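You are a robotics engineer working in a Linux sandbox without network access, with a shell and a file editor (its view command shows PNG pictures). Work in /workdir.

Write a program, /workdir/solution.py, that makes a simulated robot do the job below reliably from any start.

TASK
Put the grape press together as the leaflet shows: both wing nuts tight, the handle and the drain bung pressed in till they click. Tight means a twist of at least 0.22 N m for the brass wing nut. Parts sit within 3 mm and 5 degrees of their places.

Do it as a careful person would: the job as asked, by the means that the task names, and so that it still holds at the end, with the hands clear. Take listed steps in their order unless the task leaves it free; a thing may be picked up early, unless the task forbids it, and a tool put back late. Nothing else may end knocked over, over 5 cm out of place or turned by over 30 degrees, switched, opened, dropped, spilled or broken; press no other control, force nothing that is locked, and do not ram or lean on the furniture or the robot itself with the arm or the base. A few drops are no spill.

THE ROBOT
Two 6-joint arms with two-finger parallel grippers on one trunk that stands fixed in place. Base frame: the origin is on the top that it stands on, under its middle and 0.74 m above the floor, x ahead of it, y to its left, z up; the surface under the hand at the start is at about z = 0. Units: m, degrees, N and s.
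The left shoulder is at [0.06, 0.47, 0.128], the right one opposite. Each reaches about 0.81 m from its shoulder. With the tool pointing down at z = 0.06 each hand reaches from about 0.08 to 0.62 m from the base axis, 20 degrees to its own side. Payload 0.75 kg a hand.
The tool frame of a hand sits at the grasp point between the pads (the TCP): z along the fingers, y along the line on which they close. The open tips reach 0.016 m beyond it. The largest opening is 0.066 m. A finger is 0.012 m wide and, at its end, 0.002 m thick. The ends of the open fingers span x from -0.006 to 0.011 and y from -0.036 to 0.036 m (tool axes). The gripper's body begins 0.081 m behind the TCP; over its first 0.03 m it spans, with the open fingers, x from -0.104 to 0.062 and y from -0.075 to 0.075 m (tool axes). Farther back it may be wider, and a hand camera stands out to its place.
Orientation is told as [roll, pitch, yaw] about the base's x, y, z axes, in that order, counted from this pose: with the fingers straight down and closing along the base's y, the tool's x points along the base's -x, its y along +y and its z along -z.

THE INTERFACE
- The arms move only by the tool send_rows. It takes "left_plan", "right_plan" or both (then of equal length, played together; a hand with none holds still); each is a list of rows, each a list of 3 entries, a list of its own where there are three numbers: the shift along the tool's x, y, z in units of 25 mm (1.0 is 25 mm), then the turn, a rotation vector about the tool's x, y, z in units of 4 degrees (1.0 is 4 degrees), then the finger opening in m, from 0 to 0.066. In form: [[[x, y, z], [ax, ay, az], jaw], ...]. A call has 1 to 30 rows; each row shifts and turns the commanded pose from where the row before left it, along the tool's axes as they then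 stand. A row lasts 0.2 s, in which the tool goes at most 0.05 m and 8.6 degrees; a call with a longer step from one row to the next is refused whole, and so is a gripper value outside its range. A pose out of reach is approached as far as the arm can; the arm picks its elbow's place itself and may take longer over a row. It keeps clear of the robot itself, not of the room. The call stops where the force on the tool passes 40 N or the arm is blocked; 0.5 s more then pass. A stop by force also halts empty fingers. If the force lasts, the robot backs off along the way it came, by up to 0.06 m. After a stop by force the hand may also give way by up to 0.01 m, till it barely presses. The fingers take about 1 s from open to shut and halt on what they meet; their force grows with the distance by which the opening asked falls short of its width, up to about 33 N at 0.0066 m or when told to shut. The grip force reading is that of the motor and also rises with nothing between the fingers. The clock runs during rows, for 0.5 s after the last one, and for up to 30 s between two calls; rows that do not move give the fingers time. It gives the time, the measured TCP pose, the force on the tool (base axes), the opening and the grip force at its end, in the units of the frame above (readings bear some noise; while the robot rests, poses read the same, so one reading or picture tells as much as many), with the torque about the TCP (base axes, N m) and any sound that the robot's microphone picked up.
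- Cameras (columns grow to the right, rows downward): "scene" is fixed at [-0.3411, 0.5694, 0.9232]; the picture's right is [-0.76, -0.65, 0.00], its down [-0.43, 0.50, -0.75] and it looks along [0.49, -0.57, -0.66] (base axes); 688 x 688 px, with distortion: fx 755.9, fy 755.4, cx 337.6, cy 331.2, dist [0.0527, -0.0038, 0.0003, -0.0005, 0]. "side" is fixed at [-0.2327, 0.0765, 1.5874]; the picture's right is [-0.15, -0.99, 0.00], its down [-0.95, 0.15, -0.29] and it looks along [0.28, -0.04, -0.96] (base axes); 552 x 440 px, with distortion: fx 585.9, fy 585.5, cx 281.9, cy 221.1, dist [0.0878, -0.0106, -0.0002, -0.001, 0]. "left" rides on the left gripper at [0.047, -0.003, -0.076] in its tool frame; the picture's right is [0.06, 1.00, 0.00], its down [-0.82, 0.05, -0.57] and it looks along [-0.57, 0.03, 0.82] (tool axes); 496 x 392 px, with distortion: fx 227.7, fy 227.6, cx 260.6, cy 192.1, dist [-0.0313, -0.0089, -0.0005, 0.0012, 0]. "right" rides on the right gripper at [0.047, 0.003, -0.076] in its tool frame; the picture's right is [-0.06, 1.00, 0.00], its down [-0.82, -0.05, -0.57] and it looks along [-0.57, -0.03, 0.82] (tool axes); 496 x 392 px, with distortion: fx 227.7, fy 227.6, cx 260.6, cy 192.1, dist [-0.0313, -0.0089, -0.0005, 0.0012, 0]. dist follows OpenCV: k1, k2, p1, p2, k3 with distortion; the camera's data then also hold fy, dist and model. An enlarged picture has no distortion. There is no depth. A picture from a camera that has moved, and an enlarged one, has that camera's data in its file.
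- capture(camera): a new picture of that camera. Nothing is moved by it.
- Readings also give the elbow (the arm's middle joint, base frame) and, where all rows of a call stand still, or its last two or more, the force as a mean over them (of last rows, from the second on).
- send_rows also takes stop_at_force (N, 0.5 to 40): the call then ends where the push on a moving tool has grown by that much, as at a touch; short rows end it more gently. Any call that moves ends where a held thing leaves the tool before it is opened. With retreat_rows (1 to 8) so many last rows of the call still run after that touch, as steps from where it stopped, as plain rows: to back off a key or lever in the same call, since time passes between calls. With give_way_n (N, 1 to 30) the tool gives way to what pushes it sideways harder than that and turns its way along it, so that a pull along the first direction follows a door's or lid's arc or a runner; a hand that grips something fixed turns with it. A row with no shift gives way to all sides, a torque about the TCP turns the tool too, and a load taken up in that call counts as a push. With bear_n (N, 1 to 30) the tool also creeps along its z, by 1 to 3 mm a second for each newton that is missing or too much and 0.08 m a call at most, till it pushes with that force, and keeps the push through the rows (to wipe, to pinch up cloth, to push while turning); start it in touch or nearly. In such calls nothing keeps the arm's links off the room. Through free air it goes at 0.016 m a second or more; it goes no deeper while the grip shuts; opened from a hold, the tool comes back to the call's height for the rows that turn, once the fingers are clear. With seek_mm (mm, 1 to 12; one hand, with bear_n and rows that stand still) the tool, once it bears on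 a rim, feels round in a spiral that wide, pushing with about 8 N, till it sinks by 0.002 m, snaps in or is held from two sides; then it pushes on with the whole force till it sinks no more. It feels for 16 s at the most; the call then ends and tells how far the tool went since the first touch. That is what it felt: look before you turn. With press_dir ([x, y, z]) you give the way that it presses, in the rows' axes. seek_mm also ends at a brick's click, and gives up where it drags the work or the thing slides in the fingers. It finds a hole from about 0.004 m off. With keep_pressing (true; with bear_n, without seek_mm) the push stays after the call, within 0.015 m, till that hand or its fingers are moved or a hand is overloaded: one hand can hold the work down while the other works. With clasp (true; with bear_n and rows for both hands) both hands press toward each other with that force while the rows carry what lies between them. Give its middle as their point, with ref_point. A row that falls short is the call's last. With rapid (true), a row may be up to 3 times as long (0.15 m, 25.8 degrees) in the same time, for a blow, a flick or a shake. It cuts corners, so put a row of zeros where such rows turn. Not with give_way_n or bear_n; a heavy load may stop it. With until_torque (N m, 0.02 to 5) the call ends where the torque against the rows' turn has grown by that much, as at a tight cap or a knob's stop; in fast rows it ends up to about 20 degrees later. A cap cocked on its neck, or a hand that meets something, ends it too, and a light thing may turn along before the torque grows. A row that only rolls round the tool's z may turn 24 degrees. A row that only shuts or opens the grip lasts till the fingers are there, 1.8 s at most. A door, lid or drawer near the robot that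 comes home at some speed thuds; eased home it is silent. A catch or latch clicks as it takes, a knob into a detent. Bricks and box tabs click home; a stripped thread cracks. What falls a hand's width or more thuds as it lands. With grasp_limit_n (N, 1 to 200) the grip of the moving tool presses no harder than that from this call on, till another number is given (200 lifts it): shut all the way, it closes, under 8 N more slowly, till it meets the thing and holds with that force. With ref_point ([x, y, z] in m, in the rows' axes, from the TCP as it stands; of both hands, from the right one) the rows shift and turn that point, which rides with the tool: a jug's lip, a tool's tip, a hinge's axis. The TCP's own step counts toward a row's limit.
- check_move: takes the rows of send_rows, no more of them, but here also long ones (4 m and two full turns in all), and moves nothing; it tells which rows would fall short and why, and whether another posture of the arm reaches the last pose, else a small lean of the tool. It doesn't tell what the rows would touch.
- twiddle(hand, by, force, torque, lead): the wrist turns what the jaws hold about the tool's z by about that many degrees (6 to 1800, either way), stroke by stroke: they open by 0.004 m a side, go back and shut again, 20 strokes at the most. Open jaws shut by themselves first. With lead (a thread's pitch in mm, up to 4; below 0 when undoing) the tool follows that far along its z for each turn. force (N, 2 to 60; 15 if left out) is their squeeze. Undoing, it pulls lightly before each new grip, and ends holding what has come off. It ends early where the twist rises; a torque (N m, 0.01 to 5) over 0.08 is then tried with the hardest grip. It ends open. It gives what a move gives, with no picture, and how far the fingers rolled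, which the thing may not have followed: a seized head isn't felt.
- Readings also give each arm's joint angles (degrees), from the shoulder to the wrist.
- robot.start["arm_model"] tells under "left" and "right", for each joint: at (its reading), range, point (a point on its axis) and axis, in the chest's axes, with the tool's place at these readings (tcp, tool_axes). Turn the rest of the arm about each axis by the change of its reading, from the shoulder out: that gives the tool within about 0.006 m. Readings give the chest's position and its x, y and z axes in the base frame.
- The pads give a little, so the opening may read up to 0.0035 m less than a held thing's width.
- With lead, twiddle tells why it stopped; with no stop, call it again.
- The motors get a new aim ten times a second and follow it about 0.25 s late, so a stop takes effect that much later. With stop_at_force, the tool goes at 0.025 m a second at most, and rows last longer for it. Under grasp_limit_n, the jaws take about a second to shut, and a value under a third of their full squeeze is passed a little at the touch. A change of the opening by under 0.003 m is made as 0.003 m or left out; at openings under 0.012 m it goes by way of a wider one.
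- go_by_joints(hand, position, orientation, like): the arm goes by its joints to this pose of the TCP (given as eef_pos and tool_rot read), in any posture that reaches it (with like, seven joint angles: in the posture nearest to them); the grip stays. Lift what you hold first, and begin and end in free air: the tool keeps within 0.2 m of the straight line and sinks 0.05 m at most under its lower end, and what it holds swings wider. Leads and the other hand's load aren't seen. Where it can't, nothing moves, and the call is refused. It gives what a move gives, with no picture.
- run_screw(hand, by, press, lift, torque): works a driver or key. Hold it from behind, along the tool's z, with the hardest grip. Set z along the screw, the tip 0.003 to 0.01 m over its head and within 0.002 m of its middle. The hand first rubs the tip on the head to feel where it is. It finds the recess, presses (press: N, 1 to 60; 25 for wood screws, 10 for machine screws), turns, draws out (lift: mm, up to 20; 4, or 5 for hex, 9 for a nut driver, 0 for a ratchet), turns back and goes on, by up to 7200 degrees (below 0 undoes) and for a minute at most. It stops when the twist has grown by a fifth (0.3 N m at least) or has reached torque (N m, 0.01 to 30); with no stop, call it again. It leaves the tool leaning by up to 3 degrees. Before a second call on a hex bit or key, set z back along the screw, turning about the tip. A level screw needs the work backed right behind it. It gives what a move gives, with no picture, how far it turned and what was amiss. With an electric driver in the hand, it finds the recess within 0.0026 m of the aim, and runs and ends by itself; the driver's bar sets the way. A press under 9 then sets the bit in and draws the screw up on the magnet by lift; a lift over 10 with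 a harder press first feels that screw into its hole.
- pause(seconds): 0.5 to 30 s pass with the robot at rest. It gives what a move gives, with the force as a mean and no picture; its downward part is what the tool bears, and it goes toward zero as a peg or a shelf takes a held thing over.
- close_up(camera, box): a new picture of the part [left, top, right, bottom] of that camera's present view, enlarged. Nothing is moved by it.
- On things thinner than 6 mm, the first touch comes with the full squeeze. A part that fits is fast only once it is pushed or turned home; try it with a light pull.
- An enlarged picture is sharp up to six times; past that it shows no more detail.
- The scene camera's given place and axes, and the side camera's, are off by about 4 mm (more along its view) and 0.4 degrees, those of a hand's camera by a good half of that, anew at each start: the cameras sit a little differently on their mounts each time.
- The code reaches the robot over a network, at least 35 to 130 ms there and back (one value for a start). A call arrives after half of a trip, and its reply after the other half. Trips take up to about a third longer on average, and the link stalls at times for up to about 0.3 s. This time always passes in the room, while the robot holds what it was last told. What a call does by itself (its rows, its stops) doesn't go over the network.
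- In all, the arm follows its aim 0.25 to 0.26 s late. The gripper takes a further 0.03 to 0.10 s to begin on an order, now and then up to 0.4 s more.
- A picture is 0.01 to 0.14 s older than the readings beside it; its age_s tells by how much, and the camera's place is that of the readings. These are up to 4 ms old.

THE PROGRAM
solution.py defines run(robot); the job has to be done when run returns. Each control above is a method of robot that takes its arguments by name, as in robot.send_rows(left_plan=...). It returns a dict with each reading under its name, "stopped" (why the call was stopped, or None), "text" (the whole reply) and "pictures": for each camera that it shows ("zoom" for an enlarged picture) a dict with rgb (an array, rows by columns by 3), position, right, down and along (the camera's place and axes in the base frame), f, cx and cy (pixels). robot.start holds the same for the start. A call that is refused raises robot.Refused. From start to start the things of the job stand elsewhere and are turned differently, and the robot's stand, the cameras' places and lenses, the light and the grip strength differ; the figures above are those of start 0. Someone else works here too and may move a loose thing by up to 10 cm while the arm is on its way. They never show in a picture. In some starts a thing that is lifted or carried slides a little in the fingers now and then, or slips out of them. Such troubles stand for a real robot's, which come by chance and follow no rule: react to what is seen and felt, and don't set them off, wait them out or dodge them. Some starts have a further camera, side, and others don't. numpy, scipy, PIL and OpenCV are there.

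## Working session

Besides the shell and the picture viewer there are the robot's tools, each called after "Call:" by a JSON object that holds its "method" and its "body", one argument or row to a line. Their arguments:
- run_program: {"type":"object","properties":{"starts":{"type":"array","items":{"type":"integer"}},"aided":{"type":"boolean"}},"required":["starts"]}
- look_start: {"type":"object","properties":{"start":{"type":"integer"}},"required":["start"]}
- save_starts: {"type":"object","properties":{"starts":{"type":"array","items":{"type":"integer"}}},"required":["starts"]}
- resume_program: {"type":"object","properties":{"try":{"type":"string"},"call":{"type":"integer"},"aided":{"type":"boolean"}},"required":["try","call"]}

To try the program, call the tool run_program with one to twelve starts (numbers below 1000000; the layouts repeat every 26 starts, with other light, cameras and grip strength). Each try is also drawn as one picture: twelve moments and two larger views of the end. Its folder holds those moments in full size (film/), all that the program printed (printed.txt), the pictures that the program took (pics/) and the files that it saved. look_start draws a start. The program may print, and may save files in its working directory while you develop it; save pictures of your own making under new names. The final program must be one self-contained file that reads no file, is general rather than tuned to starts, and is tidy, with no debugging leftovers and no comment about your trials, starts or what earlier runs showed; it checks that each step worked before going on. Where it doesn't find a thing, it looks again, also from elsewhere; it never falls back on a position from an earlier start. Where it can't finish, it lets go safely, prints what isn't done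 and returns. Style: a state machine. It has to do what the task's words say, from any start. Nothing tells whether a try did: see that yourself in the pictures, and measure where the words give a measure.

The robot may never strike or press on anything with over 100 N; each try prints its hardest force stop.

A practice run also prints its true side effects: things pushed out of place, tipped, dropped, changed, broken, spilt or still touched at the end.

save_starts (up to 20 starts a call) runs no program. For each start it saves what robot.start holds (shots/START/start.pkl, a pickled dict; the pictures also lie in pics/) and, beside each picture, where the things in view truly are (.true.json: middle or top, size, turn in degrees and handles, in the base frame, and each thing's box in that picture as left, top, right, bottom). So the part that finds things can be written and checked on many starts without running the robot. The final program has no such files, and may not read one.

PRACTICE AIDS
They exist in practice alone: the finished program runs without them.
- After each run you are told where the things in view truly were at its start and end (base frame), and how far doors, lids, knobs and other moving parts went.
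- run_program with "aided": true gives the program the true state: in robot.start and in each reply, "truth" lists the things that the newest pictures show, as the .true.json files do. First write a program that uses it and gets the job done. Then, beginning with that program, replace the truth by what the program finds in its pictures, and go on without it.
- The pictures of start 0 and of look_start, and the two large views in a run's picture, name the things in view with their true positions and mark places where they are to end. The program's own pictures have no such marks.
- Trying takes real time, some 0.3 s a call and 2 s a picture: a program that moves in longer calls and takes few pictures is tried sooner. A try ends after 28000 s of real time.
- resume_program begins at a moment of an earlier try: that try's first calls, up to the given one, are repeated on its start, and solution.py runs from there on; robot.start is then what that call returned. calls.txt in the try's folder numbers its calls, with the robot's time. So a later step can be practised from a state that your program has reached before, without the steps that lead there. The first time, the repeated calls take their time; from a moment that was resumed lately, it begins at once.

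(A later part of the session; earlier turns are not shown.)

```bash
cd /workdir && grep -h unsettled runs/049_start120/log.txt | cut -c1-260 | head -12; echo; grep -h unsettled runs/049_start1{05,06,07,11,12,14,15,18}/log.txt | awk '{print}' | cut -c1-240 | awk 'NR%3==0' | head -24
```

```text
126 288 unsettled [-0.8 0.2 1.5|-0.3 0.0 -0.2] [0.2 0.2 -1.2|-0.4 0.1 -0.0] [0.4 0.3 -4.6|-0.6 0.1 -0.2] [0.2 0.0 -4.1|-0.6 0.1 -0.2] [-0.01  0.06  0.03  0.12 -0.03  0.18] [ 0.    0.21 -0.01 -0.11 -0.16 -0.09]
202 466 unsettled [-3.0 0.9 4.8|0.0 0.3 0.2] [-0.5 1.5 -0.7|0.2 0.1 0.0] [-0.4 0.9 -0.6|0.0 0.1 -0.0] [-0.8 2.1 2.3|0.4 0.2 0.0] [-0.02 -0.14  0.21  0.05 -0.24  0.24] [-0.08 -0.13 -0.11 -0.12  0.01 -0.23]
229 519 unsettled [0.1 -1.0 6.5|0.1 0.1 -0.1] [0.6 0.7 4.7|0.6 -0.1 -0.1] [-0.3 -0.8 -1.0|-0.1 0.0 0.2] [0.9 1.6 0.1|0.2 0.0 -0.2] [-0.03 -0.4   0.7  -0.16 -0.42  0.28] [-0.02 -0.14 -0.15 -0.09  0.05 -0.23]
248 557 unsettled [0.1 2.6 -1.5|0.3 -0.2 -0.5] [1.5 -0.5 -3.4|0.3 -0.1 -0.1] [ 0.23 -0.02 -0.19 -0.21 -0.03  0.2 ] [ 0.13  0.01 -0.15 -0.12 -0.05 -0.03]
447 939 unsettled [1.6 1.7 -0.4|-0.1 0.3 0.1] [1.5 1.5 0.6|0.0 0.1 0.1] [ 0.14  0.28 -0.17 -0.18 -0.15 -0.06] [-0.02 -0.01  0.11 -0.04 -0.13 -0.1 ]
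509 1061 unsettled [4.0 4.8 1.3|0.2 0.5 -0.1] [-2.0 1.1 -0.3|0.0 0.1 0.5] [ 0.02  0.19 -0.17 -0.09 -0.13  0.07] [-0.1  -0.2   0.04 -0.15  0.1  -0.23]
666 1370 unsettled [1.6 3.0 -0.4|0.8 -0.1 -1.2] [-1.9 1.0 -0.6|-0.1 -0.0 0.3] [-0.17 -0.17  0.14 -0.04 -0.09  0.17] [-0.13 -0.1  -0.15 -0.15  0.05 -0.08]
695 1434 unsettled [2.2 -1.5 1.0|-0.5 -0.0 0.0] [2.8 -1.4 -2.8|-0.1 0.0 0.1] [2.8 -1.6 -5.1|0.1 0.3 0.1] [ 0.18  0.26 -0.39 -0.12 -0.06  0.11] [-0.13  0.13 -0.15 -0.05  0.09 -0.22]
704 1458 unsettled [3.3 -1.5 -3.9|-0.1 0.1 -0.0] [2.9 -0.8 0.7|-0.1 -0.0 0.0] [3.8 -0.9 -1.7|-0.0 0.0 0.1] [ 0.18  0.26 -0.39 -0.12 -0.06  0.11] [-0.13  0.13 -0.15 -0.05  0.09 -0.22]
713 1480 unsettled [3.1 -0.7 -3.3|0.2 0.2 0.0] [3.6 -0.2 -3.2|-0.0 0.0 0.2] [2.2 0.2 1.1|-0.3 -0.1 0.0] [ 0.18  0.26 -0.39 -0.12 -0.06  0.11] [-0.13  0.13 -0.15 -0.05  0.09 -0.22]
722 1503 unsettled [3.5 -2.1 -3.1|-0.2 0.1 0.1] [2.7 -0.2 -2.7|0.0 0.2 0.1] [2.5 -1.3 -4.2|-0.1 0.2 0.0] [ 0.18  0.26 -0.39 -0.12 -0.06  0.11] [-0.13  0.13 -0.15 -0.05  0.09 -0.22]
731 1529 unsettled [2.5 -1.5 -3.3|-0.1 0.2 -0.1] [2.3 -0.4 -0.6|-0.3 0.1 -0.0] [2.8 0.7 -2.4|0.0 0.1 0.1] [ 0.18  0.26 -0.39 -0.12 -0.06  0.11] [-0.13  0.13 -0.15 -0.05  0.09 -0.22]

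464 951 unsettled [-0.2 -0.8 4.9|0.5 0.3 -0.3] [0.4 -0.1 0.9|0.4 0.1 -0.1] [-0.1 -0.5 -1.0|0.5 0.1 -0.2] [0.4 -1.0 -3.6|0.6 0.1 -0.2] [ 0.07 -0.3   0.45 -0.16 -0.05  0.28] [ 0.05 -0.15  0.13 -0.02  0.09 -0.01]
377 770 unsettled [1.9 3.3 1.0|0.0 -0.9 0.5] [-2.4 1.0 -1.2|-0.3 0.2 0.3] [ 0.32  0.04 -0.12 -0.13 -0.11  0.61] [-0.01  0.07  0.14  0.05 -0.16  0.13]
454 933 unsettled [-2.1 -1.0 0.7|0.0 0.1 0.3] [-0.6 -0.6 0.3|-0.2 -0.1 -0.4] [-1.7 -1.4 -1.2|-0.6 0.3 0.2] [-0.1 0.8 6.3|1.0 -0.2 0.1] [ 0.23  0.35 -0.19 -0.05 -0.34  0.18] [-0.03 -0.   -0.02 -0.15 -0.09 -0.23]
381 830 unsettled [1.2 -0.2 6.7|-0.1 -0.2 0.2] [1.0 -0.6 -0.7|0.0 0.1 0.2] [1.0 -1.0 -1.9|0.2 -0.0 0.2] [1.9 -0.9 -1.8|0.0 0.0 -0.1] [ 0.11 -0.23  0.15  0.13  0.03 -0.33] [ 0.07 -0.01 -0.05  0.17 -0.02 -0.15]
471 1012 unsettled [-5.5 1.3 -0.9|0.8 -0.6 1.6] [-4.2 0.9 -0.4|0.2 0.2 -0.1] [ 0.09  0.43 -0.19 -0.02 -0.18 -0.08] [-0.03  0.01  0.06 -0.12  0.03 -0.06]
687 1477 unsettled [-1.4 -2.3 -4.0|-0.2 -0.2 0.0] [-2.8 0.5 -3.0|-0.2 0.5 0.1] [-0.06 -0.26  0.02  0.13 -0.14 -0.05] [-0.13  0.06  0.04 -0.08  0.15 -0.03]
271 574 unsettled [-1.9 -1.5 5.8|0.4 0.1 0.1] [-0.1 -0.8 4.5|-0.5 -0.2 0.2] [-0.9 -0.3 1.5|-0.1 -0.2 -0.3] [0.7 -0.9 3.7|-0.3 0.0 0.2] [ 0.01 -0.59  0.7   0.08 -0.45 -0.26] [-0.06  0.04 -0.02 -0.15  0.1  -0.21]
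71 151 unsettled [-2.9 -2.2 -0.9|-0.5 -0.1 0.0] [2.3 0.2 -0.8|0.2 -0.0 -0.1] [-0.07 -0.19  0.06  0.04 -0.   -0.06] [ 0.05  0.09 -0.03 -0.15 -0.03 -0.23]
139 317 unsettled [-1.4 0.1 3.0|0.3 -0.0 0.1] [-2.0 -1.3 -0.9|-0.0 0.3 0.0] [-0.08  0.23 -0.51  0.01  0.09 -0.14] [-0.13  0.33 -0.15 -0.05  0.27 -0.17]
328 695 unsettled [0.2 0.6 5.1|-0.0 0.1 -0.1] [0.4 0.4 1.1|0.1 -0.1 0.2] [-1.0 -0.5 -1.5|-0.3 0.0 -0.1] [0.4 1.2 1.1|0.3 -0.3 -0.2] [-0.04  0.16 -0.07 -0.05  0.01 -0.19] [ 0.06 -0.08 -0.01 -0.05  0.07 -0.12]
430 894 unsettled [-1.7 0.8 -1.2|-0.2 0.1 0.0] [-2.0 2.1 -1.8|0.4 0.3 0.1] [-0.02  0.12 -0.19 -0.09 -0.09  0.01] [-0.13  0.13  0.03 -0.05 -0.01 -0.23]
419 882 unsettled [0.8 -0.4 2.4|-0.0 -0.2 0.2] [-0.6 0.3 -0.4|0.0 0.1 -0.3] [0.8 1.8 2.4|0.4 -0.2 -0.2] [ 0.01 -0.17  0.29 -0.12  0.2  -0.24] [-0.01 -0.15 -0.15 -0.02 -0.06 -0.13]
200 434 unsettled [0.0 -0.5 7.4|-0.1 -0.1 0.0] [0.1 1.5 -2.2|0.3 -0.0 -0.0] [-0.4 0.5 0.3|0.1 -0.0 -0.0] [1.0 -1.0 0.5|-0.3 -0.1 -0.0] [ 0.05 -0.08 -0.25 -0.01  0.2   0.08] [-0.02  0.21 -0.09  0.03 -0.09 -0.23]
796 1652 unsettled [-1.6 0.5 4.4|-0.2 0.3 -0.1] [-2.5 -0.1 -2.3|0.3 0.3 -0.2] [-0.9 -1.3 1.1|-0.2 -0.2 0.1] [-1.7 0.2 -1.7|0.3 0.2 -0.2] [ 0.17  0.16 -0.37 -0.33  0.07 -0.06] [-0.02  0.12 -0.15 -0.02  0.    0.03]
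```

```bash
cd /workdir && for d in runs/036_* runs/044_* runs/048_* runs/049_*; do [ -f $d/log.txt ] && awk -v d=$(basename $d) '/ == /{last=$4" "$5" "$6} /left the tool/&&/!!/{print d, $1, last, "LEFT"} /SETBACK.*slipped/{print d,$1,last,"slipped"}' $d/log.txt; done | awk '{k=$1" "$3" "$4" "$NF; if(k!=p)print; p=k}' | head -50
```

```text
036_start39 628 eared hoop left slipped
044_start53 324 stave 11 left LEFT
044_start53 402 eared hoop left LEFT
044_start61 360 eared hoop left slipped
044_start61 910 relay handle left LEFT
044_start64 76 relay beam left LEFT
044_start64 434 relay eared hoop LEFT
044_start68 683 follower left grip LEFT
048_start102 406 top hoop right LEFT
048_start91 404 top hoop right slipped
049_start109 951 relay bung right LEFT
```

```bash
cd /workdir && for x in 044_start53 044_start61 044_start64 044_start68 048_start102 049_start109; do echo "== $x"; grep -v '^  ' runs/$x/log.txt | grep -B3 -A3 '!!.*left the tool' | grep -v SETBACK | cut -c1-150 | sed -e 's/stopped in row/row/' -e 's/the held thing left the tool/LEFT/' | grep -E 'shut|LEFT|snap|hold' | head -14; done
```

```text
== 044_start53
323 603 shut [-0.7 0.2 -0.0|-0.1 0.1 -0.1] 10.90 33.00
324 605 !! send_rows row 6 (left hand): LEFT; cmd=meas [] [133.1, 88.7] 
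328 606 snap held left [0.19 0.31 0.15] w 0.00
332 610 snap recover left [0.18 0.31 0.19] w 8.10
399 730 hold eared hoop [1.5 0.9 7.1|1.2 -0.1 -0.7] 0.42 486 w 42.00
399 730 hold eared hoop [0.3 2.0 -5.6|-6.6 -6.5 -0.7] 0.32 455 w 42.00
402 733 !! send_rows row 4 (left hand): LEFT; cmd=meas [] [69.0, 88.6] 
406 735 snap held left [0.29 0.09 0.22] w 0.00
410 738 snap recover left [0.29 0.09 0.26] w 8.10
== 044_start61
910 1682 !! send_rows row 8 (left hand): LEFT; cmd=meas [] [46.7, 86.9] 
915 1689 snap recover left [0.3  0.02 0.26] w 33.60
== 044_start64
75 176 shut [0.0 0.4 -0.3|0.0 -0.0 -0.0] 33.50 33.50
76 179 !! send_rows row 7 (left hand): LEFT; cmd=meas [] [96.8, 88.0] 
80 180 snap held left [0.36 0.09 0.1 ] w 9.70
82 183 hold beam [-1.8 -0.3 2.6|-0.1 -8.2 -0.4] 0.26 172 w 9.70
433 823 hold eared hoop [-0.8 0.0 1.5|-0.5 -0.6 -0.1] 0.38 464 w 42.30
433 823 hold eared hoop [-1.4 0.1 1.4|-0.8 -2.3 -0.3] 0.37 458 w 42.30
434 828 !! send_rows row 7 (left hand): LEFT; cmd=meas [] [95.3, 87.8] 
438 829 snap held left [0.37 0.21 0.12] w 0.00
442 834 snap recover left [0.37 0.21 0.16] w 8.00
472 881 hold eared hoop [-7.6 0.2 -2.0|-3.4 -60.8 2.3] 0.17 557 w 42.30
472 881 hold eared hoop [19.3 -0.8 -25.6|4.4 102.9 1.7] 0.20 343 w 42.30
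472 881 hold eared hoop [-19.3 -0.5 -24.7|-3.0 -92.9 3.3] 0.14 220 w 42.30
473 891 !! send_rows row 22 (left hand): LEFT; cmd=meas [] [120.1, 88.4] 
477 893 snap held left [0.35 0.51 0.06] w 0.00
== 044_start68
682 1206 shut [0.2 0.8 0.3|-0.1 -0.0 0.1] 28.60 32.70
683 1208 !! send_rows row 7 (left hand): LEFT; cmd=meas [] [70.4, 88.2] 
687 1210 snap held left [ 0.13 -0.03  0.11] w 0.00
691 1213 snap recover left [ 0.14 -0.03  0.15] w 7.90
== 048_start102
404 742 shut [0.5 -0.6 -0.2|-0.1 -0.0 0.1] 13.50 33.20
406 747 !! send_rows row 9 (right hand): LEFT; cmd=meas ['heard: thud'] [88.6, 71.5] 
410 749 snap held right [ 0.42 -0.23  0.23] w 0.00
414 752 snap recover right [ 0.42 -0.23  0.28] w 8.10
== 049_start109
948 1914 shut [-0.5 0.4 0.4|0.2 0.1 -0.1] 16.50 32.30
950 1916 hold bung [0.5 -0.1 -0.0|-0.0 -0.2 0.0] 0.85 215 w 16.50
951 1921 !! send_rows row 18 (right hand): LEFT; cmd=meas [] [88.4, 136.6] 
955 1923 snap held right [ 0.32 -0.53  0.07] w 0.00
959 1927 snap recover right [ 0.31 -0.55  0.11] w 7.90
```

```bash
cd /workdir && cp -r src tmp/src_ctx13 && sed -n 205,340p src/d_vision.py; cat ed.py; grep -n "set_down\|\.rests" src/*.py | cut -c1-140
```

```text
    best = np.argsort(-weight, axis=1)[:, :count]
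    weight = np.take_along_axis(weight, best, 1)
    return np.where(weight > 0, np.take_along_axis(fine, best, 1), 0), weight


class View:
    """A picture, its camera's pose in some frame, and the things there that may be in the way."""

    def __init__(self, picture, camera, blockers=()):
        self.picture, self.to_camera = picture, inverse(camera)
        self.blockers = triangles_in_view([(mesh, self.to_camera @ T) for mesh, T in blockers])
        self._clear = None

    def sight(self, points):
        """For a grid of far points: their pixels, and weights that are zero where they do not show."""
        picture = self.picture
        if self._clear is None:
            uv = np.stack(np.meshgrid(*(np.arange(4, n, 8) for n in picture.size)), -1)
            rays = np.concatenate([(uv - picture.centre) / picture.f, np.ones(uv.shape[:2] + (1,))], 2) * 3
            clear = np.float32(~hidden(rays.reshape(-1, 3), self.blockers)).reshape(uv.shape[:2])
            self._clear = cv2.erode(clear, np.ones((3, 3)))
        local = place(self.to_camera, points).astype(np.float32)
        uv, depth = picture.pixels(local).astype(np.float32), local[..., 2]
        height = (inverse(self.to_camera)[2, 3] - points[..., 2]).astype(np.float32)
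        sharpness = np.minimum(picture.f[0] / np.maximum(depth, 0.05) / 600, 1.5) * height ** 2 / (local ** 2).sum(-1)
        return uv, cv2.remap(self._clear, uv / 8 - 0.5, None, cv2.INTER_NEAREST) * (depth > 0.05) * sharpness ** 2

    def outline(self, mesh, T, **options):
        T = self.to_camera @ T
        return Outline(self.picture, mesh, T, np.concatenate([self.blockers, triangles_in_view([(mesh, T)])]), **options)

    def pixels(self, T, points):
        return self.picture.pixels(place(self.to_camera @ T, points))

    def scale(self, point):
        """Pixels per metre at a point."""
        return self.picture.f[0] / max(0.03, place(self.to_camera, point)[2])


class Fit:
    """A fitted pose with its covariance, the share of the edge samples that were found, and their number."""

    def __init__(self, T, cov=None, share=0.0, count=0):
        self.T, self.cov, self.share, self.count = T, cov, share, count


def spread(shift, angle):
    """The covariance of a nudge from standard deviations in mm and degrees."""
    return np.diag(np.r_[np.broadcast_to(shift, 3) * MM, np.broadcast_to(angle, 3) * DEG] ** 2 + 1e-12)


def about(cov, lever):
    """The covariance of a body's nudge, told for the point that lies `lever` from the one it was told for."""
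    A = np.eye(6)
    A[:3, 3:] = np.cross(np.eye(3), lever).T
    return A @ cov @ A.T


def turned(cov, R):
    A = np.kron(np.eye(2), R)
    return A @ cov @ A.T


def fit_pose(mesh, prior, cov, views, start=None, widths=(3, 2, 1.2, 0.8, 0.6)):
    """Slides a mesh onto the edges in the views, from a start pose and with a prior."""
    stiffness = np.linalg.inv(cov)
    x = np.zeros(6) if start is None else offset(prior, start)
    result = Fit(nudged(prior, x), cov)
    fine = max(1.0, 0.35 * MM * max(view.scale(prior[:3, 3]) for view in views))
    for index, width in enumerate(np.maximum(widths, 0.6 * fine)):
        T = nudged(prior, x)
        if index % 2 == 0:
            outlines = [(view, view.outline(mesh, T, spacing=3.0)) for view in views]
        rows = []
        for view, outline in outlines:
            if len(outline):
                uv = view.pixels(T, outline.points)
                moved = [view.pixels(nudged(T, 1e-5 * e), outline.points) - uv for e in np.eye(6)]
                rows.append(((np.stack(moved, 1) * outline.normal[:, None]).sum(2) / 1e-5,
                             *edge_candidates(view.picture, outline, uv, max(3, int(2.5 * width)))))
        if not rows:
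            break
        J, places, weight = (np.concatenate(column) for column in zip(*rows))
        step, noise = np.zeros(6), 6 * width ** 2
        for _ in range(7):
            p = weight * np.exp(-0.5 * ((places - (J @ step)[:, None]) / width) ** 2)
            p /= p.sum(1, keepdims=True) + 0.1
            H = J.T @ (J * p.sum(1, keepdims=True)) / noise + stiffness
            step = np.linalg.solve(H, J.T @ (p * places).sum(1) / noise - stiffness @ x)
        x = offset(prior, nudged(T, step))
        found = (weight * np.exp(-0.5 * ((places - (J @ step)[:, None]) / fine) ** 2)).max(1)
        result = Fit(nudged(prior, x), np.linalg.inv(H), float(found.mean()), len(found))
    return result


def pose_scores(mesh, T, nudges, views, blur):
    """How well the mesh's edges meet the pictures' at each small nudge of the pose T."""
    total, count = np.zeros(len(nudges)), 0
    turns = Rotation.from_rotvec(nudges[:, 3:]).as_matrix()
    for view in views:
        outline = view.outline(mesh, T, spacing=3.0, limit=160)
        if not len(outline):
            continue
        picture, R = view.picture, view.to_camera[:3, :3]
        points = np.einsum("kij,nj->nki", R @ turns, outline.points @ T[:3, :3].T)
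        uv = picture.pixels(points + place(view.to_camera, T[:3, 3] + nudges[:, :3])).astype(np.float32)
        n = outline.normal.astype(np.float32)
        doubled = np.stack([n[:, 0] ** 2 - n[:, 1] ** 2, 2 * n[:, 0] * n[:, 1]], 1)
        edge = (cv2.remap(picture.grain(blur), uv, None, cv2.INTER_LINEAR) * doubled[:, None]).sum(2)
        colour = cv2.remap(picture.log, uv - (1.5 + blur) * n[:, None], None, cv2.INTER_NEAREST)
        total += (np.minimum(edge, 0.8) * (0.25 + 0.75 * suits(colour, outline.material))).sum(0)
        count += len(outline)
    return total / max(count, 20)


def find_pose(mesh, prior, cov, views, tries=3, samples=1500):
    """Searches the prior's spread for the mesh, and fits it from the most promising poses."""
    values, axes = np.linalg.eigh(cov)
    draws = np.random.default_rng(0).uniform(-2.5, 2.5, (samples, 6))
    draws[0] = 0
    nudges = draws * np.sqrt(np.maximum(values, 0)) @ axes.T
    reach = max(view.scale(prior[:3, 3]) for view in views) * math.sqrt(np.linalg.eigvalsh(cov[:3, :3])[-1])
    blur = 1.5 if reach < 8 else 3.0 if reach < 25 else 5.0
    scores = pose_scores(mesh, prior, nudges, views, blur) - 0.002 * (draws ** 2).sum(1)
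    corners = place(pose(R=prior[:3, :3]), mesh.corners[::max(1, len(mesh.corners) // 12)])
    apart = 1.5 * blur / max(view.scale(prior[:3, 3]) for view in views)
    fits = [fit_pose(mesh, prior, cov, views)] if tries > 1 else []
    for _ in range(tries):
        best = nudges[np.argmax(scores)]
        fits.append(fit_pose(mesh, prior, cov, views, nudged(prior, best), (1.3 * blur, blur, 1.5, 1.0, 0.8, 0.6)))
        d = nudges - best
        scores[np.linalg.norm(d[:, None, :3] + np.cross(d[:, None, 3:], corners), axis=2).max(1) < apart] = -1
    stiffness = np.linalg.inv(cov)
    return max(fits, key=lambda f: f.share * min(1.0, f.count / 30)
               - 0.002 * offset(prior, f.T) @ stiffness @ offset(prior, f.T))

def sub(p,a,b,n=1):
    p='/workdir/'+p; s=open(p).read(); assert a in s,(p,a); open(p,'w').write(s.replace(a,b) if n==0 else s.replace(a,b,n))
def between(p,a,b,new):
    """replace from the start of a up to the start of b (b=None: end of file)"""
    p='/workdir/'+p; s=open(p).read(); i=s.index(a); j=len(s) if b is None else s.index(b,i+1); open(p,'w').write(s[:i]+new+s[j:])
src/c_parts.py:54:    It is set down in the first of its `rests`, or tipped from that by `set_down`.
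src/c_parts.py:58:                 set_down=np.eye(4), presses=()):
src/c_parts.py:59:        self.name, self.mesh, self.solids, self.turns, self.rests = name, in_mm(*pieces), solids, turns, rests
src/c_parts.py:60:        self.mass, self.centre, self.grips, self.presses, self.set_down = mass, Z * centre_z * MM, grips, presses, set_dow
src/c_parts.py:179:                set_down=pose(-edge, rot_x(18 * DEG)) @ pose(edge), presses=presses(30))
src/g_find.py:97:        seeds = sorted((seed for rest in kind.rests for seed in self.places(kind, rest, tries)), key=lambda seed: -seed[0])
src/i_plan.py:132:        found = resting_poses(kind, kind.rests[rest], np.arange(0.1, 0.54, 0.03), np.arange(-0.54, 0.55, 0.03), 45)
src/i_plan.py:139:        found = resting_poses(kind, kind.rests[0], np.arange(0.08, 0.42, 0.015), np.arange(-0.12, 0.13, 0.015), 22.5)
src/i_plan.py:149:        takes = self.takes(thing, wanted=[clears_bench(kind, grip, kind.rests[0] @ kind.set_down) for _, grip in self.ways
src/i_plan.py:159:            first = self.transfer(thing, takes, self.takes(thing, T @ kind.set_down, solids, wanted[0]))
src/k_job.py:472:        for rise, rest in itertools.product(np.array([0, 6, 14, 26]) * MM, range(len(kind.rests))):
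src/k_job.py:473:            tipped = np.eye(4) if rest else kind.set_down
src/k_job.py:474:            if not clears_bench(kind, grip, raised(kind.rests[rest] @ tipped, rise)):
```

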